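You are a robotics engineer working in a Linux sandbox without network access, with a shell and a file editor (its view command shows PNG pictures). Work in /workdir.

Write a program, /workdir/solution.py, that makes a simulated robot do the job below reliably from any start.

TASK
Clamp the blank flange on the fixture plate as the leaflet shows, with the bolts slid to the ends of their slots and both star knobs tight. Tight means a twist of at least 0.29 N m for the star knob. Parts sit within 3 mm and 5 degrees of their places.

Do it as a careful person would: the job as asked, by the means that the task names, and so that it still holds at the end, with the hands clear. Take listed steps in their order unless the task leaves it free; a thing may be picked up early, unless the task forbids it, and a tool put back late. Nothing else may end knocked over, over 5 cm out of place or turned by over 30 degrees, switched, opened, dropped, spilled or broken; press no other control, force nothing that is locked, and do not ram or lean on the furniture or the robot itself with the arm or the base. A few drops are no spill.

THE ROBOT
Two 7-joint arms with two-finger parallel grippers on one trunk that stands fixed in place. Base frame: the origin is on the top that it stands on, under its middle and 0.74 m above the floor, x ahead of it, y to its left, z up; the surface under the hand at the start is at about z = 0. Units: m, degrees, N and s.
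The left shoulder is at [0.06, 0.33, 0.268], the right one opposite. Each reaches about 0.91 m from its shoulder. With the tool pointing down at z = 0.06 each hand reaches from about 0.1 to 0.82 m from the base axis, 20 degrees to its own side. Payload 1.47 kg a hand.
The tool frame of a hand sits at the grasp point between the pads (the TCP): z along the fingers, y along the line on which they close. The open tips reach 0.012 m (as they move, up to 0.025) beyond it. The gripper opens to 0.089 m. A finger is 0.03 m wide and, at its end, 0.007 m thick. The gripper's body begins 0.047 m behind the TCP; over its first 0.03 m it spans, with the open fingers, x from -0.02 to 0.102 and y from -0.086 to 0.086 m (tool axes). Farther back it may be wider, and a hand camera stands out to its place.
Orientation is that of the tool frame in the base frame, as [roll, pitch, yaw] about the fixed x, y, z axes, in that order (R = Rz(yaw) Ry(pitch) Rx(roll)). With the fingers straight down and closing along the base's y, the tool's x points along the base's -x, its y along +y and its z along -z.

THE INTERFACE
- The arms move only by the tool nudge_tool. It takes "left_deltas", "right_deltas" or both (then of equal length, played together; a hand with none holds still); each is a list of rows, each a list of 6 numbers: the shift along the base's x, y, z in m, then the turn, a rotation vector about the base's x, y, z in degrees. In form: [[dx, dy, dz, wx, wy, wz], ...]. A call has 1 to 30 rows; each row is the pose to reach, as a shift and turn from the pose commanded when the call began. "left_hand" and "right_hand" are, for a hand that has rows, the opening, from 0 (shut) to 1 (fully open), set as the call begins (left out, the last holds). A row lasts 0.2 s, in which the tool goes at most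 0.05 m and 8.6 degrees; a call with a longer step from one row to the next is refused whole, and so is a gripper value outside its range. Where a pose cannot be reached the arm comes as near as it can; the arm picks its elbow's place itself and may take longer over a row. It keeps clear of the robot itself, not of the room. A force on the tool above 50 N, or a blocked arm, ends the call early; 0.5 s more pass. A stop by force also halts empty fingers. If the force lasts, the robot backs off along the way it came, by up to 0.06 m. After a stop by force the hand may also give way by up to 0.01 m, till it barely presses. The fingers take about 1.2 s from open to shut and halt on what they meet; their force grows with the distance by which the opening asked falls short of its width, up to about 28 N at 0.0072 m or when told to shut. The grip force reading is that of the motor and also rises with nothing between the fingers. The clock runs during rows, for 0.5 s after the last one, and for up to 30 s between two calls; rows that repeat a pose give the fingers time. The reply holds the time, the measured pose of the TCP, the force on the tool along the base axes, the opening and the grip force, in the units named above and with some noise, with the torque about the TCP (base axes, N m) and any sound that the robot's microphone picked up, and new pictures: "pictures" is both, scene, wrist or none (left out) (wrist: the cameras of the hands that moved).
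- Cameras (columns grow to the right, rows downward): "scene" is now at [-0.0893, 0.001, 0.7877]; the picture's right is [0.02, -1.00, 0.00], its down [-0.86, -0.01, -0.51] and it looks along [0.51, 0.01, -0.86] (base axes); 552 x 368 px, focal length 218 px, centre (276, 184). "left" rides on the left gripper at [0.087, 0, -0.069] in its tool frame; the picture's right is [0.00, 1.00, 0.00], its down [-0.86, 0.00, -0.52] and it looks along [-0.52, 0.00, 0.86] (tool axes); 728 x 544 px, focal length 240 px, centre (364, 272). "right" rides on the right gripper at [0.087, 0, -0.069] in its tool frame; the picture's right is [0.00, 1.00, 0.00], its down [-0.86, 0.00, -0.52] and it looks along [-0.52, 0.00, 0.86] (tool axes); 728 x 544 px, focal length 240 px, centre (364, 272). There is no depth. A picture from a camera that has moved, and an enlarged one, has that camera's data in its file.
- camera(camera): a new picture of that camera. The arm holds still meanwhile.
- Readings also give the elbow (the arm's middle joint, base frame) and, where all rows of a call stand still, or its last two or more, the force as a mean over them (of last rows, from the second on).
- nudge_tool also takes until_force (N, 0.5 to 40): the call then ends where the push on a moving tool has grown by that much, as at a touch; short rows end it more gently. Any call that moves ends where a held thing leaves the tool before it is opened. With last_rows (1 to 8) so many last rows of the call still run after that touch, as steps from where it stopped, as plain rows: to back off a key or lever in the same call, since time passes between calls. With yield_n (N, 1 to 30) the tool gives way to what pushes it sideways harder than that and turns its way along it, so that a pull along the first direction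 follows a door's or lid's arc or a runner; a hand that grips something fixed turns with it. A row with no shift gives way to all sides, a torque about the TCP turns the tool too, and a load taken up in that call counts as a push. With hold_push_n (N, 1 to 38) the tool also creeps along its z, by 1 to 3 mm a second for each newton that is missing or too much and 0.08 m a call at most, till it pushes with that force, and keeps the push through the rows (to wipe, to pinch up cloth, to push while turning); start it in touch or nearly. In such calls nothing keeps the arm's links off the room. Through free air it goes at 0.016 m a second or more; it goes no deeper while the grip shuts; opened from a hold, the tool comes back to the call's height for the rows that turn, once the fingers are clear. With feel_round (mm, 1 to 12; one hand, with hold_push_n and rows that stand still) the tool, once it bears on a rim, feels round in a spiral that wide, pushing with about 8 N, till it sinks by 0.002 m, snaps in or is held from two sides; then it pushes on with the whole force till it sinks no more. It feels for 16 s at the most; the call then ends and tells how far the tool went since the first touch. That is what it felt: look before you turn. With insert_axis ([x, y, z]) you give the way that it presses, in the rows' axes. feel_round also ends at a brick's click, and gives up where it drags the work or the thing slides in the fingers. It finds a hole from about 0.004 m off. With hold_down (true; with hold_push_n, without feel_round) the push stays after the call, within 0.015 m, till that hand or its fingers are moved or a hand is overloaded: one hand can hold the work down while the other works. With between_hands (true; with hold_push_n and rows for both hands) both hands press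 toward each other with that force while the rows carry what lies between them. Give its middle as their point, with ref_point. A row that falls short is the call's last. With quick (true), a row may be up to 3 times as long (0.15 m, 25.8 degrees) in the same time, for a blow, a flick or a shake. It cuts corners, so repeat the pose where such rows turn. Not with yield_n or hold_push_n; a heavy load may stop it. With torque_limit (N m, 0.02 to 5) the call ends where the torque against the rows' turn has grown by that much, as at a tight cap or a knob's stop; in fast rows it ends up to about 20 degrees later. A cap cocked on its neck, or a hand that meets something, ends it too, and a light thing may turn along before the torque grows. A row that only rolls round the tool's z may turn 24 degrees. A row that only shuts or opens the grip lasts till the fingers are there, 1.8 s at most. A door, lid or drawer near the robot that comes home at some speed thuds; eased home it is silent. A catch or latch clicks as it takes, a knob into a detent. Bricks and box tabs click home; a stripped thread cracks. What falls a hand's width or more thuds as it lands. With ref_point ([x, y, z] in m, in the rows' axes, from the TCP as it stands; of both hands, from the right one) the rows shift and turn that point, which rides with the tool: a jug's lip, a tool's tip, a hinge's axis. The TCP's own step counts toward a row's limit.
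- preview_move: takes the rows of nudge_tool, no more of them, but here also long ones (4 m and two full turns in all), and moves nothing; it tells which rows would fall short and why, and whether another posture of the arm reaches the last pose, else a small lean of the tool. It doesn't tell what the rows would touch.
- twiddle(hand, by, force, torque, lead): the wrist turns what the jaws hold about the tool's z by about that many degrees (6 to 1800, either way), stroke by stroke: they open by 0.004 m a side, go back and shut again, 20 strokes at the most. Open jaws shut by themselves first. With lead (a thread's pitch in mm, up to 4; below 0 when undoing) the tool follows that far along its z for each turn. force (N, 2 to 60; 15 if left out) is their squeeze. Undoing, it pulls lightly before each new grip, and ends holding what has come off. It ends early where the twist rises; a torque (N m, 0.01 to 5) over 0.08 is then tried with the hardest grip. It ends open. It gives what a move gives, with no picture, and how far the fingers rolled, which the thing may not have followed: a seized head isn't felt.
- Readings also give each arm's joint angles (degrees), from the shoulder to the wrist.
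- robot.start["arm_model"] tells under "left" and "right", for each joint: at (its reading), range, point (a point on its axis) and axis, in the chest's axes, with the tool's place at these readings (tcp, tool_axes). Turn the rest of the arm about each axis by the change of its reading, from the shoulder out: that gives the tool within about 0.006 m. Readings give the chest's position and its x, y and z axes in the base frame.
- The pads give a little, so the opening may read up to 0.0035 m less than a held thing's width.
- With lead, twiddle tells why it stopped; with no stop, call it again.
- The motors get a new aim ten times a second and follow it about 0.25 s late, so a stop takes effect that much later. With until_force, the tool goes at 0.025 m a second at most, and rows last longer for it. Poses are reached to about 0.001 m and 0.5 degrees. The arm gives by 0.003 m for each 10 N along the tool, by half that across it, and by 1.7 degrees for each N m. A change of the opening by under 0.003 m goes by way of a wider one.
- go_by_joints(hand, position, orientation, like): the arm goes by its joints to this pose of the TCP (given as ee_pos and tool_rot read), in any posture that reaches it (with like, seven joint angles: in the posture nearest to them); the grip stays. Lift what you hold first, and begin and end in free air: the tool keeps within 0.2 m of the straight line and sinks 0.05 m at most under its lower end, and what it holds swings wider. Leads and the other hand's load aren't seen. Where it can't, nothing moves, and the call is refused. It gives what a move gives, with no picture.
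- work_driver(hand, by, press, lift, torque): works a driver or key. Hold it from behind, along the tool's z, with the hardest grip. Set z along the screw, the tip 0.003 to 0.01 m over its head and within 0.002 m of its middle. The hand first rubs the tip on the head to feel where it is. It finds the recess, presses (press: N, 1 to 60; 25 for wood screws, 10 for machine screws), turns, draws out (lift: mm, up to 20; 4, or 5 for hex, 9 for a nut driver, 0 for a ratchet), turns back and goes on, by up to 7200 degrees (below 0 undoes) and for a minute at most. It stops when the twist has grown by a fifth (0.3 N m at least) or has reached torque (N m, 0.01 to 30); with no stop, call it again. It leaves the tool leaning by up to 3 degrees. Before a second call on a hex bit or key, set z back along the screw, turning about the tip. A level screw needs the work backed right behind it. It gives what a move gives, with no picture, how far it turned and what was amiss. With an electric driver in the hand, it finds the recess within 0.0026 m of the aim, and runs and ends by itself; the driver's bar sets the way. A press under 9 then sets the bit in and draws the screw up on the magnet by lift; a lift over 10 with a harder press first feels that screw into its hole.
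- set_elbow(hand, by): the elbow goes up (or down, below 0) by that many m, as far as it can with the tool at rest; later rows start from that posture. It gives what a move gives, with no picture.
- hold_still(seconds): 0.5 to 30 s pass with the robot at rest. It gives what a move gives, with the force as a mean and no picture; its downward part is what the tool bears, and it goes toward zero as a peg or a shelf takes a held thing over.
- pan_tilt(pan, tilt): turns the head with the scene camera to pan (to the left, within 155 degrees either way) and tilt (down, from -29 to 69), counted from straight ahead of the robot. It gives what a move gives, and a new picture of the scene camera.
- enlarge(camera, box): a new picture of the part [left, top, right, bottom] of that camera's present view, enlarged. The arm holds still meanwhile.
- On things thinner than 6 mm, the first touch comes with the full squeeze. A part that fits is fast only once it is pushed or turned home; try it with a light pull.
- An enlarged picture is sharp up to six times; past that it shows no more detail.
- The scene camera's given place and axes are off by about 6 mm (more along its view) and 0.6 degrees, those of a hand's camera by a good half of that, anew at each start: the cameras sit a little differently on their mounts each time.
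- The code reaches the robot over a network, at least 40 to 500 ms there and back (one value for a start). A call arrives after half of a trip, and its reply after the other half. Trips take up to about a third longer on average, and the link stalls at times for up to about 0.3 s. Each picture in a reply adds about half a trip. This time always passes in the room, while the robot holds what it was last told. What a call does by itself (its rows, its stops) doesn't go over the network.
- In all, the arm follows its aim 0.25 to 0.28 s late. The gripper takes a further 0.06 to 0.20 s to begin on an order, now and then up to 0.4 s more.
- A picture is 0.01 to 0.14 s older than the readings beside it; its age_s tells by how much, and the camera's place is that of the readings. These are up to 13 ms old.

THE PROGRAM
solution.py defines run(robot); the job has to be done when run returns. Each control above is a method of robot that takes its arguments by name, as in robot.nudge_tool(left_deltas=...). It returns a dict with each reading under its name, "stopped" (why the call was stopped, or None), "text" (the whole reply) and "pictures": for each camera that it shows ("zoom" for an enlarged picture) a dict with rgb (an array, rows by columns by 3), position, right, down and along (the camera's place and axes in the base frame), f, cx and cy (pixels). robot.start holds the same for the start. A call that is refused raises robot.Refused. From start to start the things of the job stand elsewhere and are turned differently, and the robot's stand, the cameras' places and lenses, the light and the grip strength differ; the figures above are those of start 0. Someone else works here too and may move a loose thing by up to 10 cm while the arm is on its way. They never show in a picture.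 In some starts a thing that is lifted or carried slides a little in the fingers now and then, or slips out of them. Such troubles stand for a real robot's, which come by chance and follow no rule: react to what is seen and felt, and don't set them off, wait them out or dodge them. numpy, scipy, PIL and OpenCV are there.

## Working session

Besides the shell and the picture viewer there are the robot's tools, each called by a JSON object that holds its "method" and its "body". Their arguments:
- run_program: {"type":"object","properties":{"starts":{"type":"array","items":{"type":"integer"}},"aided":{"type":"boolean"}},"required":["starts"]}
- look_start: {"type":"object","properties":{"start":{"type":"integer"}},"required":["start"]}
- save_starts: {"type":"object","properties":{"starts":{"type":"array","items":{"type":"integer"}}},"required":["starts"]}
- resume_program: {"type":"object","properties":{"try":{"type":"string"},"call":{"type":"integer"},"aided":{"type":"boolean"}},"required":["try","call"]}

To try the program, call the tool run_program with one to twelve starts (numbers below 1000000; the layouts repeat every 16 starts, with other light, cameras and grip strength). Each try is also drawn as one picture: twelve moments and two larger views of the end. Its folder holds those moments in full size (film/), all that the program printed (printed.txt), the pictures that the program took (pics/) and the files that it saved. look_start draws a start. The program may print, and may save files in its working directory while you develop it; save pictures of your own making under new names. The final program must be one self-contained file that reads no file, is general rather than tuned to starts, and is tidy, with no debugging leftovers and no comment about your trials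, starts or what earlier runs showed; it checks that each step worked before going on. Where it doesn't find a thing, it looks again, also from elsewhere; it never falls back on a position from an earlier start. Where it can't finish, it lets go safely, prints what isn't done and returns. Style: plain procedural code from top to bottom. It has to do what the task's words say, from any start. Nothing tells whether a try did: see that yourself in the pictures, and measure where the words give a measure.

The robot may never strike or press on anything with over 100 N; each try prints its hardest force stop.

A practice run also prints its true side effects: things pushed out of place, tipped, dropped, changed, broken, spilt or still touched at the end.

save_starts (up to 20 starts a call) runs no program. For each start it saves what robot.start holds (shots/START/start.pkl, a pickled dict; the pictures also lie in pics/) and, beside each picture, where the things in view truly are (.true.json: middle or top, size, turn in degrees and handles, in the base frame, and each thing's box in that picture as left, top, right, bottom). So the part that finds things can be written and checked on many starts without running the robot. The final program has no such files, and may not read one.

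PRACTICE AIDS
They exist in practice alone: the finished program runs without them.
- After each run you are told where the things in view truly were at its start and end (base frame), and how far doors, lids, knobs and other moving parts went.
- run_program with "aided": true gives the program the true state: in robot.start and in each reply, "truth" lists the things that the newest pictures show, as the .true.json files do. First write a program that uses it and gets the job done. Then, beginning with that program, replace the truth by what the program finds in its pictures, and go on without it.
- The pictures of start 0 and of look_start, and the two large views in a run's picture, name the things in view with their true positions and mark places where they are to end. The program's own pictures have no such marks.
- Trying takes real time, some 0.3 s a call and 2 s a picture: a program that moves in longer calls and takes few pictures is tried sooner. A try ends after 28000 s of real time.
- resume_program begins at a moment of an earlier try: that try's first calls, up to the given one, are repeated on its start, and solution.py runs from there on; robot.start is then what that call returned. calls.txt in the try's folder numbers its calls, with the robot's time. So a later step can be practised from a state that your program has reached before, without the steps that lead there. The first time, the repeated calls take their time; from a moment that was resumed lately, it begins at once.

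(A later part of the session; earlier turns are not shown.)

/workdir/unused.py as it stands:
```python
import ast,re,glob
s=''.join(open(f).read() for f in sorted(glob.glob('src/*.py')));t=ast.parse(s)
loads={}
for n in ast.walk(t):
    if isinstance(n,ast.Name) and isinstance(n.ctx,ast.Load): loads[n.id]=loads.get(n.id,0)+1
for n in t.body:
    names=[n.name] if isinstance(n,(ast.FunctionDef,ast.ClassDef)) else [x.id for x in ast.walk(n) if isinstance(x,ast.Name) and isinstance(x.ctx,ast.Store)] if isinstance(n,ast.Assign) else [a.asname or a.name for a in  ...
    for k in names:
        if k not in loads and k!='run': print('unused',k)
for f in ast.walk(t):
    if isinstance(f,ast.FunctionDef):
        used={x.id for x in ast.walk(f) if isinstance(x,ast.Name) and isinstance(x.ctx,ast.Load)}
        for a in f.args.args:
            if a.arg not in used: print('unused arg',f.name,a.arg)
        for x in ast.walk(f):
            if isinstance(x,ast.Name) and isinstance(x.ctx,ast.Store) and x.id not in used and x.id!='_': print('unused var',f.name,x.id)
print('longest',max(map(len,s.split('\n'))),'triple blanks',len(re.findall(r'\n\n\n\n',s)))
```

```bash
cd /workdir; ls; ls runs/035_start5010; grep -c has_footing src/*.py solution.py; for s in 5009 5010 5015; do echo "--- $s"; grep -h "=====\|raises\|REFUSED\|plan_step\|detect\|look_closer\|best_rest\|CRASH\|search_plate\|find_again\|confirm False\|left the tool\|screw_tight" runs/035_start$s/debug.txt | cut -c1-170; done
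```

```text
__pycache__
a.txt
b.txt
base.py
build.sh
cal0.npy
cal0pic.npy
cal0tool.npy
cal16.pkl
core.py
data.py
dev.py
devrun.py
devtail.py
drop.py
drop2.py
drop3.py
e.py
ed.py
exp.py
exp1.py
fit2.py
fit3.py
fitplate.py
kin0.py
lay.py
mech.py
mont.py
old
over.py
p.out
pics
rp.py
runs
sample_poses.pkl
sh.py
shots
slides.py
solution.py
src
start0
stats.py
t.txt
t1.py
t10.py
t11.py
t12.py
t2.py
t20.py
t21.py
t22.py
t23.py
t24.py
t25.py
t26.py
t27.py
t28.py
t29.py
t3.py
t30.py
t31.py
t32.py
t33.py
t34.py
t35.py
t36.py
t37.py
t38.py
t39.py
t4.py
t40.py
t41.py
t42.py
t43.py
t44.py
t45.py
t46.py
t47.py
t48.py
t49.py
t5.py
t50.py
t51.py
t52.py
t53.py
t54.py
t55.py
t56.py
t57.py
t58.py
t59.py
t6.py
t60.py
t61.py
t62.py
t63.py
t64.py
t65.py
t66.py
t7.py
t8.py
t9.py
unused.py
calls.txt
debug.txt
film.png
log.pkl
printed.txt
snap.pkl
solution.py
src/10_geom.py:0
src/20_model.py:0
src/30_vision.py:0
src/35_find.py:2
src/40_kin.py:0
src/50_motion.py:0
src/60_survey.py:1
src/70_plan.py:0
src/80_handle.py:0
src/85_steps.py:0
src/90_run.py:0
solution.py:3
--- 5009
[50] detect holder(0.215,0.370,0) 1.12 strap(0.343,-0.191,0) 1.10 flange(0.092,0.166,0) 1.10 strap(0.092,0.018,0) 1.08 knob(0.237,-0.458,0) 1.03 plug(0.209,0.253,0) 1.00 
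[50] ===== bolt 1 t 78.8
[50] plan_step left cost 2.3 relay None width 0.012 open 0.026 to 0 at [ 0.2634 -0.1568 -0.    ] pitch 0 yaw -75
[78] ===== bolt -1 t 155.4
[78] plan_step right cost 1.6 relay None width 0.012 open 0.026 to 0 at [ 0.1592 -0.1013 -0.    ] pitch 0 yaw 75
[94] let_down raises Trouble the bolt is not where it was
[94] try_step raises Trouble the bolt is not where it was
[102] detect bolt(0.162,-0.102,0) 0.95
[107] best_rest 1.17
[107] look_closer True bolt [ 0.162  -0.1021  0.039 ] err [-0.  -0.1  0. ] yaw 0.2 tilt 0.0/0
[107] find_again last [ 0.1616 -0.1015 -0.0004]
[107] plan_step right cost 1.1 relay None width 0.012 open 0.026 to 0 at [ 0.162  -0.1021  0.    ] pitch 0 yaw 75
[131] ===== post 1 t 250.9
[131] plan_step left cost 1.0 relay None width 0.024 open 0.038 to 0 at [ 0.3169  0.4246 -0.    ] pitch 0 yaw -60
[154] ===== post -1 t 298.1
[154] plan_step left cost 1.4 relay None width 0.024 open 0.038 to 0 at [ 0.3019  0.2892 -0.    ] pitch 0 yaw -60
[175] ===== plug 1 t 328.4
[175] plan_step left cost 4.5 relay None width 0.029 open 0.043 to 0 at [ 0.209   0.2528 -0.    ] pitch 20 yaw -45
[198] ===== flange 1 t 379.1
[198] plan_step left cost 4.8 relay None width 0.048 open 0.062 to 0 at [ 0.0918  0.1658 -0.    ] pitch 20 yaw -45
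[219] ===== strap 1 t 440.1
[219] plan_step left cost 1.2 relay None width 0.028 open 0.042 to 0 at [ 0.3428 -0.1913  0.    ] pitch 0 yaw -90
[243] ===== strap -1 t 478.7
[243] plan_step left cost 7.7 relay None width 0.028 open 0.042 to 0 at [ 0.092   0.0184 -0.    ] pitch 30 yaw -90
[248] confirm False 0.65 moved [0. 0. 0.] err [-0.   0.4 -0. ] yaw -0.2 tilt 0.0/0
[248] take raises Trouble the strap is not where it was
[248] try_step raises Trouble the strap is not where it was
[254] detect strap(0.092,0.018,0) 1.14
[259] best_rest 1.17
[259] look_closer True strap [0.0921 0.0182 0.007 ] err [ 0.1  0.2 -0. ] yaw -0.1 tilt 0.0/0
[259] find_again last [ 0.092   0.0184 -0.    ]
[259] plan_step left cost 10.3 relay None width 0.028 open 0.042 to 0 at [ 0.0921  0.0182 -0.    ] pitch 0 yaw -90
[283] ===== washer 1 t 542.7
[283] plan_step left cost 0.5 relay None width 0.028 open 0.042 to 0 at [ 0.1563 -0.0193  0.    ] pitch 0 yaw -90
[304] ===== washer -1 t 581.4
[304] plan_step right cost 6.2 relay None width 0.028 open 0.042 to 0 at [ 0.1793 -0.1977 -0.    ] pitch 10 yaw 90
[327] ===== knob 1 t 622.7
[327] plan_step right cost 3.6 relay None width 0.045 open 0.059 to 0 at [ 0.2374 -0.4581 -0.    ] pitch 0 yaw 90
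[432] screw_tight z 0.0754 M [0.12 0.1  0.45]
[435] ===== knob -1 t 789.1
[435] plan_step right cost 8.9 relay True width 0.045 open 0.059 to 0 at [ 0.2457 -0.2961  0.    ] pitch 20 yaw -0
[455] plan_step right cost 0.5 relay None width 0.045 open 0.059 to 0 at [ 0.3706 -0.2096 -0.    ] pitch 0 yaw 90
[531] screw_tight z 0.0754 M [ 0.   -0.04  0.52]
[534] ===== knob 1 t 957.2
[545] screw_tight z 0.0760 M [-0.46 -0.41  0.52]
--- 5010
[51] detect holder(0.265,0.470,0) 1.27 plug(0.340,0.404,0) 1.14 flange(0.395,0.532,0) 1.12 strap(0.258,-0.203,0) 1.02 knob(0.388,-0.056,0) 1.01 knob(0.195,-0.329,0) 0.96 
[51] ===== bolt 1 t 99.8
[51] plan_step left cost 2.9 relay None width 0.012 open 0.026 to 0 at [ 0.4272 -0.1674  0.    ] pitch 10 yaw 105
[79] ===== bolt -1 t 192.0
[79] plan_step right cost 3.9 relay None width 0.012 open 0.026 to 0 at [ 0.1483 -0.194  -0.    ] pitch 20 yaw 75
[94] let_down raises Trouble the bolt is not where it was
[94] try_step raises Trouble the bolt is not where it was
[102] detect bolt(0.150,-0.188,0) 0.94
[107] best_rest 1.12
[107] look_closer True bolt [ 0.1493 -0.1883  0.039 ] err [-0.7 -0.3  0. ] yaw -0.4 tilt 0.0/0
[107] find_again last [ 0.15   -0.1869  0.002 ]
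[107] plan_step right cost 3.2 relay None width 0.012 open 0.026 to 0 at [ 0.1493 -0.1883  0.    ] pitch 20 yaw 75
[131] ===== post 1 t 309.6
[131] plan_step left cost 4.3 relay None width 0.024 open 0.038 to 0 at [0.4272 0.3062 0.    ] pitch 10 yaw -90
[155] ===== post -1 t 383.4
[155] plan_step left cost 4.2 relay None width 0.024 open 0.038 to 0 at [ 0.1453  0.1753 -0.    ] pitch 10 yaw -45
[178] ===== plug 1 t 439.3
[178] plan_step left cost 0.7 relay None width 0.029 open 0.043 to 0 at [0.3404 0.404  0.    ] pitch 0 yaw -30
[201] ===== flange 1 t 478.7
[201] plan_step left cost 0.5 relay None width 0.048 open 0.062 to 0 at [0.3949 0.5319 0.    ] pitch 0 yaw -30
[224] ===== strap 1 t 524.9
[224] plan_step left cost 2.4 relay None width 0.028 open 0.042 to 0 at [ 0.5677 -0.1471 -0.    ] pitch 0 yaw -90
[249] ===== strap -1 t 578.1
[249] plan_step right cost 3.0 relay None width 0.028 open 0.042 to 0 at [ 0.2583 -0.2027 -0.    ] pitch 0 yaw 90
[262] take raises Trouble the strap is not where it was
[262] try_step raises Trouble the strap is not where it was
[270] detect strap(0.296,-0.142,0) 1.18
[275] best_rest 1.23
[275] look_closer True strap [ 0.2955 -0.1419  0.007 ] err [-0.5  0.1 -0. ] yaw 0.4 tilt 0.0/0
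[275] find_again last [ 0.2579 -0.2031 -0.    ]
[275] plan_step right cost 0.9 relay None width 0.028 open 0.042 to 0 at [ 0.2955 -0.1419 -0.    ] pitch 0 yaw 90
[297] ===== washer 1 t 677.7
[297] plan_step right cost 1.5 relay None width 0.028 open 0.042 to 0 at [ 0.4787 -0.1642  0.    ] pitch 0 yaw 90
[319] ===== washer -1 t 732.0
[319] plan_step right cost 0.5 relay None width 0.028 open 0.042 to 0 at [ 0.3521 -0.2447  0.    ] pitch 0 yaw 90
[340] ===== knob 1 t 772.1
[340] plan_step left cost 0.9 relay None width 0.045 open 0.059 to 0 at [ 0.3879 -0.0557  0.    ] pitch 0 yaw -30
[432] screw_tight z 0.0769 M [ 0.04 -0.01  0.5 ]
[435] ===== knob -1 t 961.0
[435] plan_step right cost 10.7 relay True width 0.045 open 0.059 to 0 at [ 0.1952 -0.3293  0.    ] pitch 30 yaw -0
[453] plan_step right cost 0.4 relay None width 0.045 open 0.059 to 0 at [ 0.2604 -0.1104  0.    ] pitch 0 yaw 90
[464]    stop go_by_joints {'hand': 'right'} stopped (right hand): the held thing left the tool; the commanded pose is now the measured one []
[464] check_hold raises Trouble the knob is not where it was
[464] lower raises Trouble the knob is not where it was
[464] try_step raises Trouble the knob is not where it was
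[472] detect knob(0.288,-0.032,0) 0.53
[477] best_rest 1.56
[477] look_closer True knob [ 0.2859 -0.0298  0.0146] err [-0.1  0.2 -0.4] yaw 0.1 tilt 180.0/180
[477] find_again last [ 0.2588 -0.1101  0.0954]
[477] plan_step left cost 12.6 relay True width 0.050 open 0.064 to 105 at [ 0.2859 -0.0298  0.0292] pitch 165 yaw 156
[508] detect knob(0.232,0.688,0) 0.48
[513] best_rest 1.16
[513] look_closer True knob [0.2387 0.6835 0.0179] err [-0.3 -0.5 -0.1] yaw -16.8 tilt 56.0/56
[513] find_again last [0.2332 0.6839 0.0284]
[513] plan_step left cost 1.7 relay None width 0.050 open 0.064 to 0 at [0.2499 0.6788 0.0097] pitch 0 yaw -60
[597] screw_tight z 0.0764 M [-0.03  0.04  0.48]
[600] ===== knob 1 t 1309.4
[610] screw_tight z 0.0764 M [ 0.   -0.06  0.55]
--- 5015
[50] detect flange(0.437,0.150,0) 1.10 holder(0.265,0.070,0) 1.05 strap(0.331,-0.517,0) 1.03 plug(0.101,0.090,0) 0.92 knob(0.308,-0.657,0) 0.81 knob(0.108,-0.474,0) 0.73 
[56] best_rest 1.45
[56] look_closer True washer [ 0.1761 -0.6115  0.004 ] err [ 0.1  0.5 -0. ] yaw 0.0 tilt 0.0/0
[56] ===== bolt 1 t 124.2
[56] plan_step right cost 0.6 relay None width 0.012 open 0.026 to 0 at [ 0.4462 -0.1765  0.    ] pitch 0 yaw 75
[80] ===== bolt -1 t 181.2
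[80] plan_step right cost 4.3 relay None width 0.012 open 0.026 to 0 at [ 0.1871 -0.2692  0.    ] pitch 30 yaw -75
[104] ===== post 1 t 230.4
[104] plan_step right cost 2.2 relay None width 0.024 open 0.038 to 0 at [ 0.169  -0.1343  0.    ] pitch 10 yaw 90
[118]    stop go_by_joints {'hand': 'right'} stopped (right hand): the held thing left the tool; the commanded pose is now the measured one []
[118] check_hold raises Trouble the post is not where it was
[118] lower raises Trouble the post is not where it was
[118] try_step raises Trouble the post is not where it was
[125] detect post(0.170,-0.010,0) 0.40
[130] best_rest 1.00
[130] look_closer True post [ 0.1596 -0.0084  0.0116] err [-0.4 -0.4 -0.4] yaw 0.4 tilt 90.0/90
[130] find_again last [ 0.2558 -0.1032  0.1028]
[130] plan_step right cost 2.2 relay None width 0.024 open 0.038 to 0 at [ 0.0897 -0.1072 -0.    ] pitch 10 yaw 45
[150] ===== post -1 t 336.6
[150] plan_step right cost 17.1 relay True width 0.024 open 0.038 to 0 at [ 0.141  -0.0141  0.0116] pitch 60 yaw -30
[169] plan_step right cost 0.5 relay None width 0.024 open 0.038 to 0 at [0.4198 0.0101 0.    ] pitch 0 yaw -45
[191] ===== plug 1 t 418.7
[191] plan_step left cost 3.0 relay None width 0.029 open 0.043 to 0 at [ 0.1006  0.0899 -0.    ] pitch 10 yaw -60
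[215] ===== flange 1 t 481.2
[215] plan_step left cost 1.3 relay None width 0.048 open 0.062 to 0 at [ 0.4369  0.1504 -0.    ] pitch 0 yaw -60
[230] let_down raises Trouble the flange is not where it was
[230] try_step raises Trouble the flange is not where it was
[238] detect flange(0.436,0.150,0) 1.23
[243] best_rest 1.19
[243] look_closer True flange [0.4357 0.1497 0.016 ] err [-0.3 -0.3 -0. ] yaw 0.4 tilt 0.0/0
[243] find_again last [ 0.4352  0.15   -0.0004]
[243] plan_step left cost 1.3 relay None width 0.048 open 0.062 to 0 at [ 0.4357  0.1497 -0.    ] pitch 0 yaw -60
[264] ===== strap 1 t 582.1
[264] plan_step right cost 1.4 relay None width 0.028 open 0.042 to 0 at [ 0.2772 -0.7746 -0.    ] pitch 0 yaw -90
[291] ===== strap -1 t 647.4
[291] plan_step right cost 1.1 relay None width 0.028 open 0.042 to 0 at [ 0.3311 -0.5172  0.    ] pitch 0 yaw 90
[325] ===== washer 1 t 726.9
[325] plan_step right cost 1.1 relay None width 0.028 open 0.042 to 0 at [ 0.1761 -0.6115 -0.    ] pitch 0 yaw 45
[347] ===== washer -1 t 770.8
[347] plan_step right cost 3.8 relay None width 0.028 open 0.042 to 0 at [ 0.2439 -0.4535  0.    ] pitch 0 yaw 90
[368] ===== knob 1 t 809.3
[368] plan_step right cost 0.3 relay None width 0.045 open 0.059 to 0 at [ 0.3077 -0.6571  0.    ] pitch 0 yaw 30
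[443] screw_tight z 0.0759 M [-0.06  0.    0.52]
[446] ===== knob -1 t 954.3
[446] plan_step right cost 9.9 relay True width 0.045 open 0.059 to 0 at [ 0.1076 -0.4735  0.    ] pitch 20 yaw -60
[464] plan_step right cost 0.4 relay None width 0.045 open 0.059 to 0 at [ 0.2206 -0.5502 -0.    ] pitch 0 yaw 30
[554] screw_tight z 0.0760 M [ 0.   -0.01  0.47]
[557] ===== knob 1 t 1145.7
[567] screw_tight z 0.0769 M [ 0.01 -0.03  0.45]
```

```bash
cd /workdir && ls && cat build.sh && wc -l src/* && cat drop3.py
```

```text
__pycache__
a.txt
b.txt
base.py
build.sh
cal0.npy
cal0pic.npy
cal0tool.npy
cal16.pkl
core.py
data.py
dev.py
devrun.py
devtail.py
drop.py
drop2.py
drop3.py
e.py
ed.py
exp.py
exp1.py
fit2.py
fit3.py
fitplate.py
kin0.py
lay.py
mech.py
mont.py
old
over.py
p.out
pics
rp.py
runs
sample_poses.pkl
sh.py
shots
slides.py
solution.py
src
start0
stats.py
t.txt
t1.py
t10.py
t11.py
t12.py
t2.py
t20.py
t21.py
t22.py
t23.py
t24.py
t25.py
t26.py
t27.py
t28.py
t29.py
t3.py
t30.py
t31.py
t32.py
t33.py
t34.py
t35.py
t36.py
t37.py
t38.py
t39.py
t4.py
t40.py
t41.py
t42.py
t43.py
t44.py
t45.py
t46.py
t47.py
t48.py
t49.py
t5.py
t50.py
t51.py
t52.py
t53.py
t54.py
t55.py
t56.py
t57.py
t58.py
t59.py
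t6.py
t60.py
t61.py
t62.py
t63.py
t64.py
t65.py
t66.py
t7.py
t8.py
t9.py
unused.py
#!/bin/sh
cd /workdir
if [ "$1" = final ]; then cat src/*.py > solution.py; else cat src/*.py devtail.py $1 > solution.py; fi
python3 -m py_compile solution.py && wc -l solution.py
   62 src/10_geom.py
  186 src/20_model.py
  208 src/30_vision.py
  169 src/35_find.py
   57 src/40_kin.py
  276 src/50_motion.py
  188 src/60_survey.py
  127 src/70_plan.py
  245 src/80_handle.py
  245 src/85_steps.py
   23 src/90_run.py
 1786 total


# ---- deliberate drops on the table, each followed by the recovery alone
STEPS = [(name, 1) for name in ('knob', 'strap', 'knob', 'knob', 'strap', 'knob', 'plug', 'knob')]
_COUNT = [0]


def _tip_over(job, name, rng):
    part = min(loose_parts(job, [name]), key=lambda p: abs(bearing(job, nearer_hand(job, middle_of(p)), middle_of(p))[0] - 0.38))
    plan = plan_relay(job, part)
    take(job, plan)
    lift(job)
    hand = plan['hand']
    spots = np.concatenate(open_spots(job, part))
    for _ in range(60):
        spot = spots[rng.integers(len(spots))]
        turn = (rng.uniform(70, 88) * rng.choice([-1, 1]), 0, 0) if name == 'strap' else (0, rng.uniform(60, 115), 0)
        tool = pointing_down(spot, rng.uniform(0, 360)) @ frame(turn=turn)
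        tool = shifted(tool, (spot - (tool @ inverse(job['held']['grip']))[:3, 3]) * [1, 1, 0])
        tool = shifted(tool, UP * (0.008 - underside(job, hand, tool)))
        if travel(job, hand, tool, 0.004):
            break
    part['pose'], job['held'] = held_pose(job), None
    set_fingers(job, hand, opening_of(job, hand) + 0.03)
    glide(job, hand, shifted(backed_off(tool_pose(job, hand), 0.03), UP * 0.02))
    glide(job, hand, shifted(tool_pose(job, hand), UP * 0.08))
    _p('DROPPED', name, np.round(turn), 'from', part['pose'][2, 3].round(3))
    part['lost'] = True


def fit_part(job, name, side):
    job['seated']['knob', 1] = dict(name='knob', pose=frame((0, 0, -1)))
    job['seated']['bolt', 1] = dict(name='bolt', pose=shifted(seat_of(job, 'bolt', 1), -UP))
    _COUNT[0] += 1
    if _COUNT[0] > len(STEPS):
        return
    _snap(job, name, side)
    rng = np.random.default_rng([int(job['robot'].start['left_ee_pos'][0] * 1e4), _COUNT[0]])
    try:
        recover(job, name, side)
        _tip_over(job, name, rng)
    except Stuck as e:
        print('could not drop', name, e)
    story = []
    for _ in range(8):
        try:
            recover(job, name, side)
            bad = [p for p in loose_parts(job, [name]) if has_fallen(p) or lowest(MODELS[name], p['pose']) > 0.004]
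            if not bad:
                story.append('upright')
                break
            story.append(f"{lean_of(bad[0]['pose']):.0f}")
            plan = plan_relay(job, bad[0])
            if plan['cost'] == np.inf:
                raise Stuck('no grip')
            _p('relay', plan['hand'], f"cost {plan['cost']:.1f} width {plan['width']} pick lean {180 - lean_of(bad[0]['pose'] @ plan['grip']):.0f} to {lean_of(plan['target']):.0f}")
            story.append(f"->{lean_of(plan['target']):.0f}")
            bring(job, plan)
            plan['part']['lost' if has_fallen(plan['part']) else 'relayed'] = True
            if not has_fallen(plan['part']):
                plan['part']['lost'] = True
        except Trouble as e:
            story.append(f'({e})')
        except Stuck as e:
            story.append(f'STUCK {e}')
            job['things'] = [t for t in job['things'] if not (t['name'] == name and has_fallen(t))]
            COUNTS[name] = sum(t['name'] == name for t in job['things'])
            break
    print(name, ' '.join(story))
    _p('STORY', name, ' '.join(story))
```

```bash
cd /workdir && ./build.sh final && python3 unused.py; cp solution.py old/final_036.py; rm -rf old/src_036; cp -r src old/src_036; awk 'length>130' solution.py | wc -l; sed -n 1,700p solution.py | head -c 29000
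```

```text
1786 solution.py
unused _
unused _
unused arg look_closer views
unused var look_closer views
longest 130 triple blanks 0
0
"""Clamps the blank flange on the drilling fixture, in the order of the leaflet."""
import functools
import itertools

import cv2
import numpy as np
from scipy import ndimage
from scipy.spatial import ConvexHull
from scipy.spatial.transform import Rotation

MM = 0.001
UP = np.array([0.0, 0.0, 1.0])
STEEL, DARK, RED, GOLD, BLUE = range(5)


# ---------------------------------------------------------------- poses (4 x 4 matrices)

def frame(position=(0, 0, 0), turn=(0, 0, 0)):
    """The pose at a position, turned by a rotation vector in degrees."""
    pose = np.eye(4)
    pose[:3, :3] = cv2.Rodrigues(np.radians(np.array(turn, float)))[0]
    pose[:3, 3] = position
    return pose


def apply(pose, points):
    return np.asarray(points, float) @ pose[:3, :3].T + pose[:3, 3]


def inverse(pose):
    return np.linalg.inv(pose)


def turn_of(pose):
    return Rotation.from_matrix(pose[:3, :3]).as_rotvec(degrees=True)


def yaw_of(pose):
    return np.degrees(np.arctan2(pose[1, 0], pose[0, 0]))


def lean_of(pose):
    """Degrees between a pose's z and the upright."""
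    return np.degrees(np.arccos(np.clip(pose[2, 2], -1, 1)))


def wrap(angle, period=360.0):
    return (angle + period / 2) % period - period / 2


def unit(vectors):
    vectors = np.asarray(vectors, float)
    return vectors / (np.linalg.norm(vectors, axis=-1, keepdims=True) + 1e-12)


def shifted(pose, shift):
    return frame(shift) @ pose


def pointing_down(position, yaw):
    """The tool pose with the fingers straight down and the camera on the side of yaw."""
    return frame(position, (0, 0, yaw)) @ frame(turn=(180, 0, 0))


# ---------------------------------------------------------------- shapes (given in mm, kept in m)

def circle(radius, x=0.0, y=0.0, corners=32):
    angles = (np.arange(corners) + 0.5) * 2 * np.pi / corners
    return np.c_[x + radius * np.cos(angles), y + radius * np.sin(angles)]


def star(outer, inner):
    angles = np.arange(60) * 2 * np.pi / 60
    radii = inner + (outer - inner) * (1 + np.cos(6 * angles)) / 2
    return np.c_[radii * np.cos(angles), radii * np.sin(angles)]


def oblong(xs, ys):
    (x0, x1), (y0, y1) = sorted(xs), sorted(ys)
    return np.array([[x0, y0], [x1, y0], [x1, y1], [x0, y1]])


def solid(outline, z0, z1, colour=STEEL, top=None):
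    """An anticlockwise outline drawn up from z0 to z1, where it may have become another."""
    lower, upper = np.c_[outline, [z0] * len(outline)], np.c_[outline if top is None else top, [z1] * len(outline)]
    return dict(lower=lower * MM, upper=upper * MM, colour=colour)


def block(xs, ys, zs, colour=STEEL):
    return solid(oblong(xs, ys), *sorted(zs), colour)


def turned(profile, colour=STEEL, x=0.0, y=0.0):
    """A round body from its (radius, height) profile."""
    return [solid(circle(r0, x, y), z0, z1, colour, circle(r1, x, y))
            for (r0, z0), (r1, z1) in zip(profile, profile[1:]) if z1 > z0]


def hull(solids):
    """The bounding planes and the corners of some solids, for sight lines and clearances."""
    corners = [np.r_[body['lower'], body['upper']] for body in solids]
    planes = [np.unique(ConvexHull(points).equations.round(6), axis=0) for points in corners]
    corners = np.concatenate(corners)
    box = dict(planes=np.c_[np.r_[np.eye(3), -np.eye(3)], np.r_[-corners.max(0), corners.min(0)]], first=[0])
    return dict(planes=np.concatenate(planes), first=np.cumsum([0] + [len(p) for p in planes[:-1]]), corners=corners, box=box)


def gaps(body, points):
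    """How far each point lies outside a hull; negative inside."""
    heights = body['planes'][:, :3] @ points.T + body['planes'][:, 3:]
    return np.maximum.reduceat(heights, body['first']).min(0)


def crossed(body, points, eye):
    """For each solid of a hull and each point, whether the solid lies between the point and the eye."""
    heights = body['planes'][:, :3] @ points.T + body['planes'][:, 3:] + 0.1 * MM
    slopes = body['planes'][:, :3] @ (eye - points).T + 1e-12
    enter = np.maximum.reduceat(np.where(slopes < 0, -heights / slopes, 0), body['first'])
    leave = np.minimum.reduceat(np.where(slopes > 0, -heights / slopes, 1), body['first'])
    return enter < leave


def spread(a, b, step):
    """Points at even distances of about step along the line from a to b."""
    count = max(1, round(np.linalg.norm(b - a) / step))
    return a + (b - a) * ((np.arange(count) + 0.5) / count)[:, None]


def shape(solids, holes=(), step=2.0):
    """A model: its hull, points along its edges and points on its faces.

    A hole is (radius, x, y, height of its mouth, 1 if that looks up, else -1)."""
    step *= MM
    edges, skin = [], []

    def add_edge(a, b, normal_a, normal_b, crease, owner):
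        points = spread(a, b, step)
        edges.extend(np.r_[point, (b - a) / len(points), normal_a, normal_b, crease, owner] for point in points)

    for owner, body in enumerate(solids):
        lower, upper = body['lower'], body['upper']
        normals = unit(np.cross(np.roll(lower, -1, 0) - lower, upper - lower))
        walked = 0.0
        for i, normal in enumerate(normals):
            j = (i + 1) % len(lower)
            add_edge(lower[i], lower[j], normal, -UP, True, owner)
            add_edge(upper[i], upper[j], normal, UP, True, owner)
            add_edge(lower[j], upper[j], normal, normals[j], normal @ normals[j] < 0.5, owner)
            length = np.linalg.norm(lower[j] - lower[i])
            for share in np.arange(-walked % (2 * step), length, 2 * step) / length:
                ends = [ring[i] + (ring[j] - ring[i]) * share for ring in (lower, upper)]
                skin.extend(np.r_[point, normal, body['colour'], owner] for point in spread(*ends, 2 * step))
            walked += length
        for ring, normal in ((lower, -UP), (upper, UP)):
            lines = [spread(ring[:, k].min(keepdims=True), ring[:, k].max(keepdims=True), 2 * step)[:, 0] for k in range(3)]
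            for x, y, z in itertools.product(*lines):
                within = cv2.pointPolygonTest(ring[:, :2].astype(np.float32), (x, y), False) > 0
                if within and all(np.hypot(x / MM - hole[1], y / MM - hole[2]) > hole[0] for hole in holes):
                    skin.append(np.r_[x, y, z, normal, body['colour'], owner])
    for radius, x, y, z, side in holes:
        ring = np.c_[circle(radius, x, y, 24), np.full(24, z)] * MM
        for a, b in zip(ring, np.roll(ring, -1, 0)):
            add_edge(a, b, side * UP, side * UP, True, -1)
    model, edges, skin = hull(solids), np.array(edges), np.array(skin)
    middle = (model['corners'].min(0) + model['corners'].max(0)) / 2
    return dict(model, edges=edges, skin=skin, middle=middle, colour=int(skin[:, 6].max()),
                radius=np.linalg.norm(model['corners'] - middle, axis=1).max())


def through(radius, x, height):
    """Both mouths of a hole that runs through a part."""
    return [(radius, x, 0, height, 1), (radius, x, 0, 0, -1)]


def plate_shape():
    solids = [block((-85, 75), (-74.3, 74.3), (0, 34))]
    holes = [(10.6, 0, 0, 34, 1)]
    for side in (1, -1):
        solids += [block((-85, 75), (99.7 * side, 155 * side), (0, 34)),
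                   block((-85, 12), (74.3 * side, 99.7 * side), (0, 12)),
                   block((12, 75), (74.3 * side, 99.7 * side), (0, 34)),
                   block((-50, 12), (74.3 * side, 80.5 * side), (22, 34)),
                   block((-50, 12), (93.5 * side, 99.7 * side), (22, 34)),
                   block((-12, 12), (155 * side, 179 * side), (0, 6))]
        solids += turned([(7.8, 34), (7.8, 43.4)], x=55 * side) + turned([(7.8, 34), (7.8, 43.4)], y=55 * side)
        holes.append((6.1, 0, 128 * side, 34, 1))
    return shape(solids, holes, 4)


MODELS = {
    'plate': plate_shape(),
    'leaflet': shape([solid(oblong((-96, 96), (-210, 210)), 0, 265, top=oblong((38, 40), (-210, 210)))], step=8),
    'mast': shape(turned([(46, 0), (46, 50), (30, 50), (30, 600)]), step=6),
    'column': shape(turned([(64, 0), (64, 18), (46, 18), (46, 150), (64, 170), (64, 340)]), step=5),
    'keep_off': shape(turned([(65, 0), (73, 17), (80, 27), (84, 40), (84, 340)]), step=4),
    'holder': shape([block((-28, 28), (-80, 80), (0, 22), BLUE)], step=3),
    'bolt': shape([block((-11.8, 11.8), (-11.8, 11.8), (0, 7.7), DARK)] + turned([(5.8, 7.7), (5.8, 58)], DARK)
                  + turned([(5.85, 58), (5.85, 76.5), (5, 78)])),
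    'post': shape(turned([(5.8, 0), (5.8, 12.2), (11.7, 12.2), (11.7, 31.8), (3.9, 31.8), (3.9, 38.8)])),
    'plug': shape(turned([(9.6, 0), (9.6, 14), (14.8, 14), (14.8, 43.8), (12.9, 46)], GOLD)),
    'flange': shape(turned([(65, 0), (65, 10), (24, 10), (24, 32)]), through(15.2, 0, 32), 3),
    'strap': shape([solid([[-44.5, -14], [28.5, -14], [44.5, -8], [44.5, 8], [28.5, 14], [-44.5, 14]], 0, 14, DARK)],
                   through(7.7, 8.5, 14) + through(4.7, -32.3, 14)),
    'washer': shape(turned([(13.7, 0), (13.7, 8)]), through(7.4, 0, 8)),
    'knob': shape(turned([(11.8, 0), (11.8, 17.3)]) + [solid(star(24.9, 18.8), 17.3, 29.2, RED, star(24.2, 18.1))]),
}


# What stands loose on the table, large things first, and the turn after which each looks the same.
COUNTS = dict(holder=1, flange=1, knob=2, plug=1, strap=2, bolt=2, post=2, washer=2)
PERIODS = dict(holder=180, knob=60, strap=360, bolt=90)

# The turns that take a part from upright into the other ways in which it can lie.
FALLS = dict(bolt=[(0, 94.9, 0)], post=[(0, 90, 0)], plug=[(0, 90, 0), (0, 180, 0)], flange=[(0, 180, 0)],
             strap=[(90, 0, 0), (-90, 0, 0)], washer=[(0, 90, 0)], knob=[(56, 0, 0), (90, 0, 0), (180, 0, 0)], holder=[])


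def resting_poses(name, fallen=False):
    """The poses in which a part can rest with its middle over the origin."""
    model, poses = MODELS[name], []
    for turn in FALLS[name] if fallen else [(0, 0, 0)]:
        pose = frame(turn=turn) @ frame(-model['middle'])
        corners = apply(pose, model['corners'])
        period = 360 if 0 < lean_of(pose) < 179 else PERIODS.get(name, 1)
        count = int(np.ceil(np.radians(period) * np.hypot(*corners.T[:2]).max() / 0.007))
        poses += [frame(-UP * corners[:, 2].min(), UP * yaw) @ pose for yaw in np.arange(count) * period / count]
    return poses


def tip_reach(opening):
    """How far the finger tips stand beyond the TCP."""
    return np.interp(opening, [0, 0.027, 0.044, 0.0525, 0.071, 0.089], [0.025, 0.0252, 0.024, 0.0226, 0.0187, 0.012])


@functools.cache
def gripper_shape(opening_mm, with_camera=True):
    """The gripper in the tool frame."""
    half, tip = opening_mm / 2, tip_reach(opening_mm * MM) / MM
    solids = [block((-25, 25), (-50, 50), (-47, -80)), block((-38, 38), (-50, 50), (-80, -150)),
              block((-45, 45), (-45, 45), (-150, -230)), block((-58, -30), (-18, 18), (-80, -118))]
    for side in (1, -1):
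        solids += [block((-15, 15), (side * half, side * (half + 7)), (tip, tip - 50)),
                   block((-12, 12), (side * half, side * (half + 12.5)), (tip - 12, tip - 50)),
                   block((-13, 13), (side * (half + 2), side * (half + 21)), (tip - 40, tip - 62)),
                   block((-13, 13), (side * half / 2, side * (half + 44)), (tip - 60, tip - 105))]
    if with_camera:
        solids += [block((78, 118), (-22, 22), (-60, -97)), block((30, 78), (-15, 15), (-78, -97))]
    return hull(solids)


# ---------------------------------------------------------------- pictures

MOUNT = frame((0.087, 0, -0.069), (0, -31.16, 0)) @ frame(turn=(0, 0, 90))


def view_of(picture, pose, screens=()):
    """A picture made ready for measuring; screens are the (hull, pose) that may hide things in it."""
    image = cv2.GaussianBlur(np.sqrt(picture['rgb'].astype(np.float32)), (0, 0), 0.7)
    return dict(image=image, pose=pose, f=picture['f'], centre=np.array([picture['cx'], picture['cy']]) - 0.5,
                screens=list(screens), fields={}, table=None)


def project(view, points):
    x, y, z = view['pose'][:3, :3].T @ (points.reshape(-1, 3).T - view['pose'][:3, 3:])
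    scale = view['f'] / np.maximum(z, MM)
    return np.stack([x * scale + view['centre'][0], y * scale + view['centre'][1]], 1).reshape(*points.shape[:-1], 2)


def in_picture(view, pixels, border=3):
    return ((pixels > border) & (pixels < np.array(view['image'].shape[1::-1]) - 1 - border)).all(-1)


def pixels_per_metre(view, point):
    return view['f'] / max(0.03, (point - view['pose'][:3, 3]) @ view['pose'][:3, 2])


def sample(image, pixels):
    pixels = pixels.astype(np.float32)
    return cv2.remap(image, pixels[..., 0], pixels[..., 1], cv2.INTER_LINEAR, borderMode=cv2.BORDER_REPLICATE)


def in_sight(view, points):
    """Which points are in the picture with no screen before them."""
    seen = in_picture(view, project(view, points))
    for body, place in view['screens']:
        back = inverse(place)
        local, eye = apply(back, points), apply(back, view['pose'][:3, 3])
        doubtful = seen & crossed(body['box'], local, eye)[0]
        if doubtful.any():
            seen[doubtful] = ~crossed(body, local[doubtful], eye).any(0)
    return seen


def unhidden(model, pose, view, rows):
    """Those rows of a model's edges or skin that neither the model itself nor a screen hides."""
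    hidden = crossed(model, rows[:, :3], apply(inverse(pose), view['pose'][:3, 3]))
    rows = rows[~(hidden & (np.arange(len(hidden))[:, None] != rows[:, -1])).any(0)]
    return rows[in_sight(view, apply(pose, rows[:, :3]))]


def facing_edges(model, pose, view):
    """The outlines and creases of a model that are turned toward the camera."""
    edges = model['edges']
    rays = apply(inverse(pose), view['pose'][:3, 3]) - edges[:, :3]
    front_a, front_b = (rays * edges[:, 6:9]).sum(1) > 0, (rays * edges[:, 9:12]).sum(1) > 0
    return edges[(front_a != front_b) | (front_a & (edges[:, 12] > 0))]


def drawn_edges(edges, pose, view):
    """The pixel, the direction and the length in pixels of each piece of edge."""
    pixels = project(view, apply(pose, edges[:, :3]))
    runs = project(view, apply(pose, edges[:, :3] + edges[:, 3:6])) - pixels
    return pixels, unit(runs), np.linalg.norm(runs, axis=1)


def edge_field(view, blur):
    """Where the picture has edges and how they run, spread over about blur pixels; 128 is none, 50 off it a full one."""
    level = max(0, round(2 * np.log2(blur)))
    if level not in view['fields']:
        blur = 2 ** (level / 2)
        image = cv2.GaussianBlur(view['image'], (0, 0), blur / 3)
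        dx, dy = (cv2.Sobel(image, -1, *order, scale=1 / 8) for order in ((1, 0), (0, 1)))
        along, across = (dx * dx - dy * dy).sum(2), 2 * (dx * dy).sum(2)
        power = np.hypot(along, across) + 1e-9
        width = np.hypot(1.2, blur / 3)
        ridge = (power / cv2.dilate(power, np.ones((2 * round(width) + 1,) * 2))) ** 2
        weight = ridge / (power + (0.25 / width) ** 2) * np.hypot(1, 2 * blur / width)
        field = cv2.GaussianBlur(np.dstack([along * weight, across * weight]), (0, 0), blur)
        view['fields'][level] = (field * 50 + 128.5).clip(0, 255).astype(np.uint8)
    return view['fields'][level]


def edge_scores(model, pose, view, shifts, tolerance):
    """The share of a model's edges that the picture shows, for each shift of the model."""
    edges = unhidden(model, pose, view, facing_edges(model, pose, view))
    if len(edges) < 10:
        return np.zeros(len(shifts))
    edges = edges[::1 + len(edges) // 250]
    _, runs, lengths = drawn_edges(edges, pose, view)
    field = edge_field(view, tolerance * pixels_per_metre(view, apply(pose, model['middle'])))
    found = (sample(field, project(view, apply(pose, edges[:, :3]) + shifts[:, None])) - 128.0) / 50
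    agreement = found[..., 0] * (runs[:, 1] ** 2 - runs[:, 0] ** 2) - found[..., 1] * 2 * runs[:, 0] * runs[:, 1]
    return np.minimum(agreement, 1) @ lengths / lengths.sum()


def colours(view):
    """For each colour, how well each pixel has it (0 to 255); measured against the table's colour, which cancels the cast."""
    if 'colours' not in view['fields']:
        def ramp(values, none, full):
            return np.clip((values - none) / (full - none), 0, 1)

        red, green, blue = np.moveaxis(2 * np.log((view['image'] + 0.5) / (view['table'] + 0.5)), 2, 0)
        cold, grey = blue - red, ramp(blue - green, 0.42, 0.34) * ramp(blue - red, -0.1, -0.04)
        shares = {
            STEEL: ramp(cold, 0.05, 0.13) * ramp(cold, 0.36, 0.28) * ramp(green, -1.1, -0.7),
            DARK: ramp(0.4 * green - cold, -0.35, -0.5) * grey,
            RED: ramp(red - green, 0.25, 0.45) * ramp(blue - green, -0.4, -0.2),
            GOLD: ramp(blue - green, -0.15, -0.35),
            BLUE: ramp(blue - green, 0.34, 0.42)}
        view['fields']['colours'] = {colour: (share * 255).astype(np.uint8) for colour, share in shares.items()}
    return view['fields']['colours']


def facing_skin(model, pose, view):
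    """The visible points of a model's faces, and how squarely the camera sees each."""
    eye, skin = apply(inverse(pose), view['pose'][:3, 3]), model['skin'][::1 + len(model['skin']) // 400]
    skin = skin[(unit(eye - skin[:, :3]) * skin[:, 3:6]).sum(1) > 0.2]
    seen = unhidden(model, pose, view, skin)
    return seen, (unit(eye - seen[:, :3]) * seen[:, 3:6]).sum(1)


def colour_scores(model, pose, view, shifts):
    """The share of a model's main colour that the picture shows, for each shift of the model."""
    skin, weights = facing_skin(model, pose, view)
    weights = weights * (skin[:, 6] == model['colour']) * (0.05 + (skin[:, 3:6] @ pose[2, :3]).clip(0))
    if not weights.any():
        return np.zeros(len(shifts))
    pixels = project(view, apply(pose, skin[:, :3]) + shifts[:, None])
    return sample(colours(view)[model['colour']], pixels) @ weights / weights.sum() / 255


def match_scores(model, pose, view, shifts, tolerance):
    """How well edges and, where the table's colour is known, colours agree with a model."""
    scores = edge_scores(model, pose, view, shifts, tolerance)
    return scores if view['table'] is None else scores * (0.25 + 0.75 * colour_scores(model, pose, view, shifts))


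def match(model, pose, views, tolerance):
    return np.mean([match_scores(model, pose, view, np.zeros((1, 3)), tolerance)[0] for view in views])


def level_shifts(reach_x, reach_y, step):
    xs, ys = (np.arange(-round(reach / step), round(reach / step) + 1) * step for reach in (reach_x, reach_y))
    return np.array([(x, y, 0) for x in xs for y in ys])


def best_match(model, poses, views, shifts, tolerance):
    """Of some poses, each under all shifts, the one whose edges the pictures show best; and its score."""
    scores = np.array([np.mean([match_scores(model, pose, view, shifts, tolerance) for view in views], 0) for pose in poses])
    i, j = np.unravel_index(scores.argmax(), scores.shape)
    return shifted(poses[i], shifts[j]), scores[i, j]


def nearest_edges(model, pose, view, reach):
    """A model's visible edge points, with the picture's edge next to each: points, pixels, normals, weights."""
    edges = unhidden(model, pose, view, facing_edges(model, pose, view))
    if not len(edges):
        return np.zeros((0, 3)), np.zeros((0, 2)), np.zeros((0, 2)), np.zeros(0)
    pixels, runs, lengths = drawn_edges(edges, pose, view)
    normals = np.c_[-runs[:, 1], runs[:, 0]]
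    reach = max(1.5, reach * pixels_per_metre(view, apply(pose, model['middle'])))
    offsets = np.arange(-round(2 * reach) - 2, round(2 * reach) + 3) / 2
    lines = pixels[:, None] + normals[:, None] * offsets[:, None]
    profiles = np.mean([sample(view['image'], lines + runs[:, None] * aside) for aside in (-1.5, 0, 1.5)], 0)
    slopes = np.linalg.norm(profiles[:, 2:] - profiles[:, :-2], axis=2)
    before, middle, after, offsets = slopes[:, :-2], slopes[:, 1:-1], slopes[:, 2:], offsets[2:-2]
    peaks = (middle >= after) & (middle > before) & (middle > 0.15)
    best = np.arange(len(edges)), (peaks * np.sqrt(middle) * np.exp(-(offsets / reach) ** 2)).argmax(1)
    fine = (before[best] - after[best]) / (4 * (before[best] - 2 * middle[best] + after[best]) - 1e-9)
    found = pixels + normals * (offsets[best[1]] + fine.clip(-0.5, 0.5))[:, None]
    return edges[:, :3], found, normals, peaks[best] * lengths / lengths.mean()


def solve(misses, weights, scales, values, spreads):
    """Robust least squares: the values with the smallest misses, each expected within its spread of zero."""
    first = misses(values)
    slopes = np.transpose([(misses(values + step) - first) / step.sum() for step in np.diag(spreads) * 0.001])
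    change = np.zeros(len(values))
    for _ in range(8):
        trust = weights / (scales ** 2 + (first + slopes @ change) ** 2) / 20
        change = -np.linalg.solve(slopes.T @ (slopes * trust[:, None]) + np.diag(spreads ** -2.0),
                                  slopes.T @ (trust * first) + values / spreads ** 2)
    return values + change


def fit(model, pose, views, spreads, axes=np.eye(3), reaches=(3, 2, 1.2, 0.8)):
    """Moves a model until its edges lie on those of the pictures.

    The spreads tell how far it may shift along the axes (mm) and turn about them (degrees)."""
    pivot = frame(apply(pose, model['middle']))
    pivot[:3, :3] = axes

    def moved(values):
        return pivot @ frame(values[:3] * MM, values[3:]) @ inverse(pivot) @ pose

    def misses(values):
        return np.concatenate([((project(view, apply(moved(values), points)) - pixels) * normals).sum(1)
                               for view, (points, pixels, normals, _) in zip(views, found)])

    values = np.zeros(6)
    for reach in reaches:
        found = [nearest_edges(model, moved(values), view, reach * MM) for view in views]
        scales = np.concatenate([np.full(len(edges[0]), max(0.4, reach * MM / 4 * pixels_per_metre(view, pivot[:3, 3])))
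                                 for view, edges in zip(views, found)])
        values = solve(misses, np.concatenate([edges[3] for edges in found]), scales, values, np.maximum(spreads, 1e-3))
    return moved(values)


# ---------------------------------------------------------------- recognising

# The match that counts as a score of 1, upright and fallen, where that is not 0.65: shiny round
# parts show few of their edges, and a washer on its rim is easily taken for any straight line.
FULL_MATCH = dict(bolt=(0.47, 0.47), post=(0.43, 0.3), washer=(0.65, 0.9), knob=(0.65, 0.55))
SURE, SHOWS = 0.65, 0.33


def calibrate(plate, views):
    """The plate's pose and both cameras' places on the hands, from hand pictures that show the plate."""
    model = MODELS['plate']

    def placed(values):
        return shifted(plate, np.r_[values[12:14] * MM, 0]) @ frame(turn=UP * values[14])

    def mounts(values):
        return {hand: MOUNT @ frame(errors[:3] * MM, errors[3:]) for hand, errors in zip(HANDS, values[:12].reshape(2, 6))}

    def corrected(values):
        mount = mounts(values)
        return [dict(view, pose=view['tool'] @ mount[view['hand']]) for view in views]

    def misses(values):
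        pose = placed(values)
        return np.concatenate([((project(view, apply(pose, points)) - pixels) * normals).sum(1)
                               for view, (points, pixels, normals, _) in zip(corrected(values), found)])

    views = [view for view in views if in_sight(view, apply(plate, model['skin'][::10, :3])).mean() > 0.4]
    guesses = [best_match(model, [plate], [view], level_shifts(0.036, 0.036, 0.003), 0.004)[0] for view in views]
    found = [nearest_edges(model, fit(model, guess, [view], [8, 8, 8, 1, 1, 1.5], reaches=(6, 4, 3)), view, 2 * MM)
             for guess, view in zip(guesses, views)]
    values, spreads = np.zeros(15), np.array([5, 5, 5, 0.6, 0.6, 0.6] * 2 + [20, 20, 2])
    for reach in (3, 2, 1.5, 1, 1):
        values = solve(misses, np.concatenate([edges[3] for edges in found]), 0.2 + reach / 4, values, spreads)
        found = [nearest_edges(model, placed(values), view, reach * MM) for view in corrected(values)]
    return placed(values), mounts(values), match(model, placed(values), corrected(values), 1.5 * MM)


def table_colour(views, plate):
    ground = apply(plate, level_shifts(0.2, 0.45, 0.02) + UP * MM)
    samples = [sample(view['image'], project(view, ground)[None])[0, in_sight(view, ground)] for view in views]
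    return np.median(np.concatenate(samples), 0)


def colour_votes(views, cells):
    """For each colour and each cell of the table, how well the pictures agree that a thing of that colour is there."""
    votes, total = np.zeros((5, *cells.shape)), 0.0
    for view in views:
        seen = in_sight(view, cells.reshape(-1, 3) + UP * 0.012).reshape(cells.shape[:2])
        weights = seen / ((cells - view['pose'][:3, 3]) ** 2).sum(2)
        total = total + weights
        for level, height in enumerate((0.008, 0.015, 0.03)):
            pixels = project(view, cells + UP * height)
            for colour, image in colours(view).items():
                votes[colour, ..., level] += sample(image, pixels) * weights / 255
    return votes.max(3) / (total + 1)


def share_seen(view, model, pose):
    """How much of the side of a model that faces a camera is in its picture."""
    skin = model['skin'][::1 + len(model['skin']) // 80]
    skin = skin[((apply(inverse(pose), view['pose'][:3, 3]) - skin[:, :3]) * skin[:, 3:6]).sum(1) > 0]
    return in_sight(view, apply(pose, skin[:, :3])).sum() / max(len(skin), 1)


def best_views(views, model, pose, count):
    """Pictures that show much of a model, from near and from different sides."""
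    rays = np.array([view['pose'][:3, 3] - apply(pose, model['middle']) for view in views]).reshape(-1, 3)
    shares = np.array([share_seen(view, model, pose) for view in views])
    worths, chosen = (shares > 0.35) * shares ** 2 * [view['f'] for view in views] / np.linalg.norm(rays, axis=1), []
    while len(chosen) < count and worths.any():
        best = worths.argmax()
        chosen.append(views[best])
        worths *= np.minimum(np.linalg.norm(unit(rays) - unit(rays[best]), axis=1) / 0.8, 1)
    return chosen


def full_match(name, pose):
    upright, fallen = FULL_MATCH.get(name, (0.65, 0.65))
    return fallen if lean_of(pose) > 15 else upright


def examine(name, poses, views, reach):
    """The best fit of a resting part near some poses, and its score."""
    model = MODELS[name]
    views = best_views(views, model, poses[0], 4)
    if not views:
        return poses[0], 0.0
    pose, _ = best_match(model, poses, views, level_shifts(reach, reach, reach / 8), max(0.002, reach / 7))
    pose = fit(model, pose, views, [3, 3, 0, 0, 0, 8], reaches=(max(3, reach / 7 / MM), 2, 1.2, 0.8))
    return pose, match(model, pose, views, 0.002) / full_match(name, pose)


def best_rest(name, middle, views, fallen):
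    """How a part rests on the table near a place, and its score; one that is not known to have fallen may also be upright."""
    choices = [[shifted(pose, middle * [1, 1, 0]) for pose in resting_poses(name, way)] for way in {fallen, True}]
    fits = [examine(name, poses, views, 0.016) for poses in choices if poses]
    return max(fits, key=lambda found: found[1] * full_match(name, found[0]))


def among(view, things):
    """The same picture, with some things as further screens."""
    return dict(view, screens=view['screens'] + [(MODELS[thing['name']], thing['pose']) for thing in things])


def room_at(things, points):
    """How far each point is from the nearest thing."""
    return np.min([gaps(MODELS[thing['name']], apply(inverse(thing['pose']), points)) for thing in things], 0)


def has_room(things, part):
    """Whether a part can be where it seems to be, without standing in other things."""
    model = MODELS[part['name']]
    rooms = room_at(things, apply(part['pose'], np.r_[[model['middle']], model['skin'][:, :3]]))
    return rooms[0] > 0.003 and rooms.min() > -0.004


def has_footing(things, part):
    """Whether a part has room on the table, where even a thin thing under its middle is in the way."""
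    foot = apply(part['pose'], MODELS[part['name']]['middle']) * [1, 1, 0] + UP * 0.004
    return room_at(things, foot[None])[0] > 0.003 and has_room(things, part)


def ledges(things, views, colour):
    """Points some 24 mm apart on the open, level faces of some things, where the pictures show a colour over them."""
    skins = [MODELS[thing['name']]['skin'] for thing in things]
    points = np.concatenate([apply(thing['pose'], skin[skin[:, 5] > 0.99, :3]) for thing, skin in zip(things, skins)])
    points = points[(room_at(things, points + UP * 0.004) > 0.003) & (colour_votes(views, points[None])[colour, 0] > 0.55)]
    return points[np.unique((points / (0.024, 0.024, 0.005)).round(), axis=0, return_index=True)[1]]


def settle(model, pose, views):
    """Tips and shifts a model step by step to where the pictures show it best, since a dropped part may lean on something."""
    steps = np.array(list(itertools.produ
```

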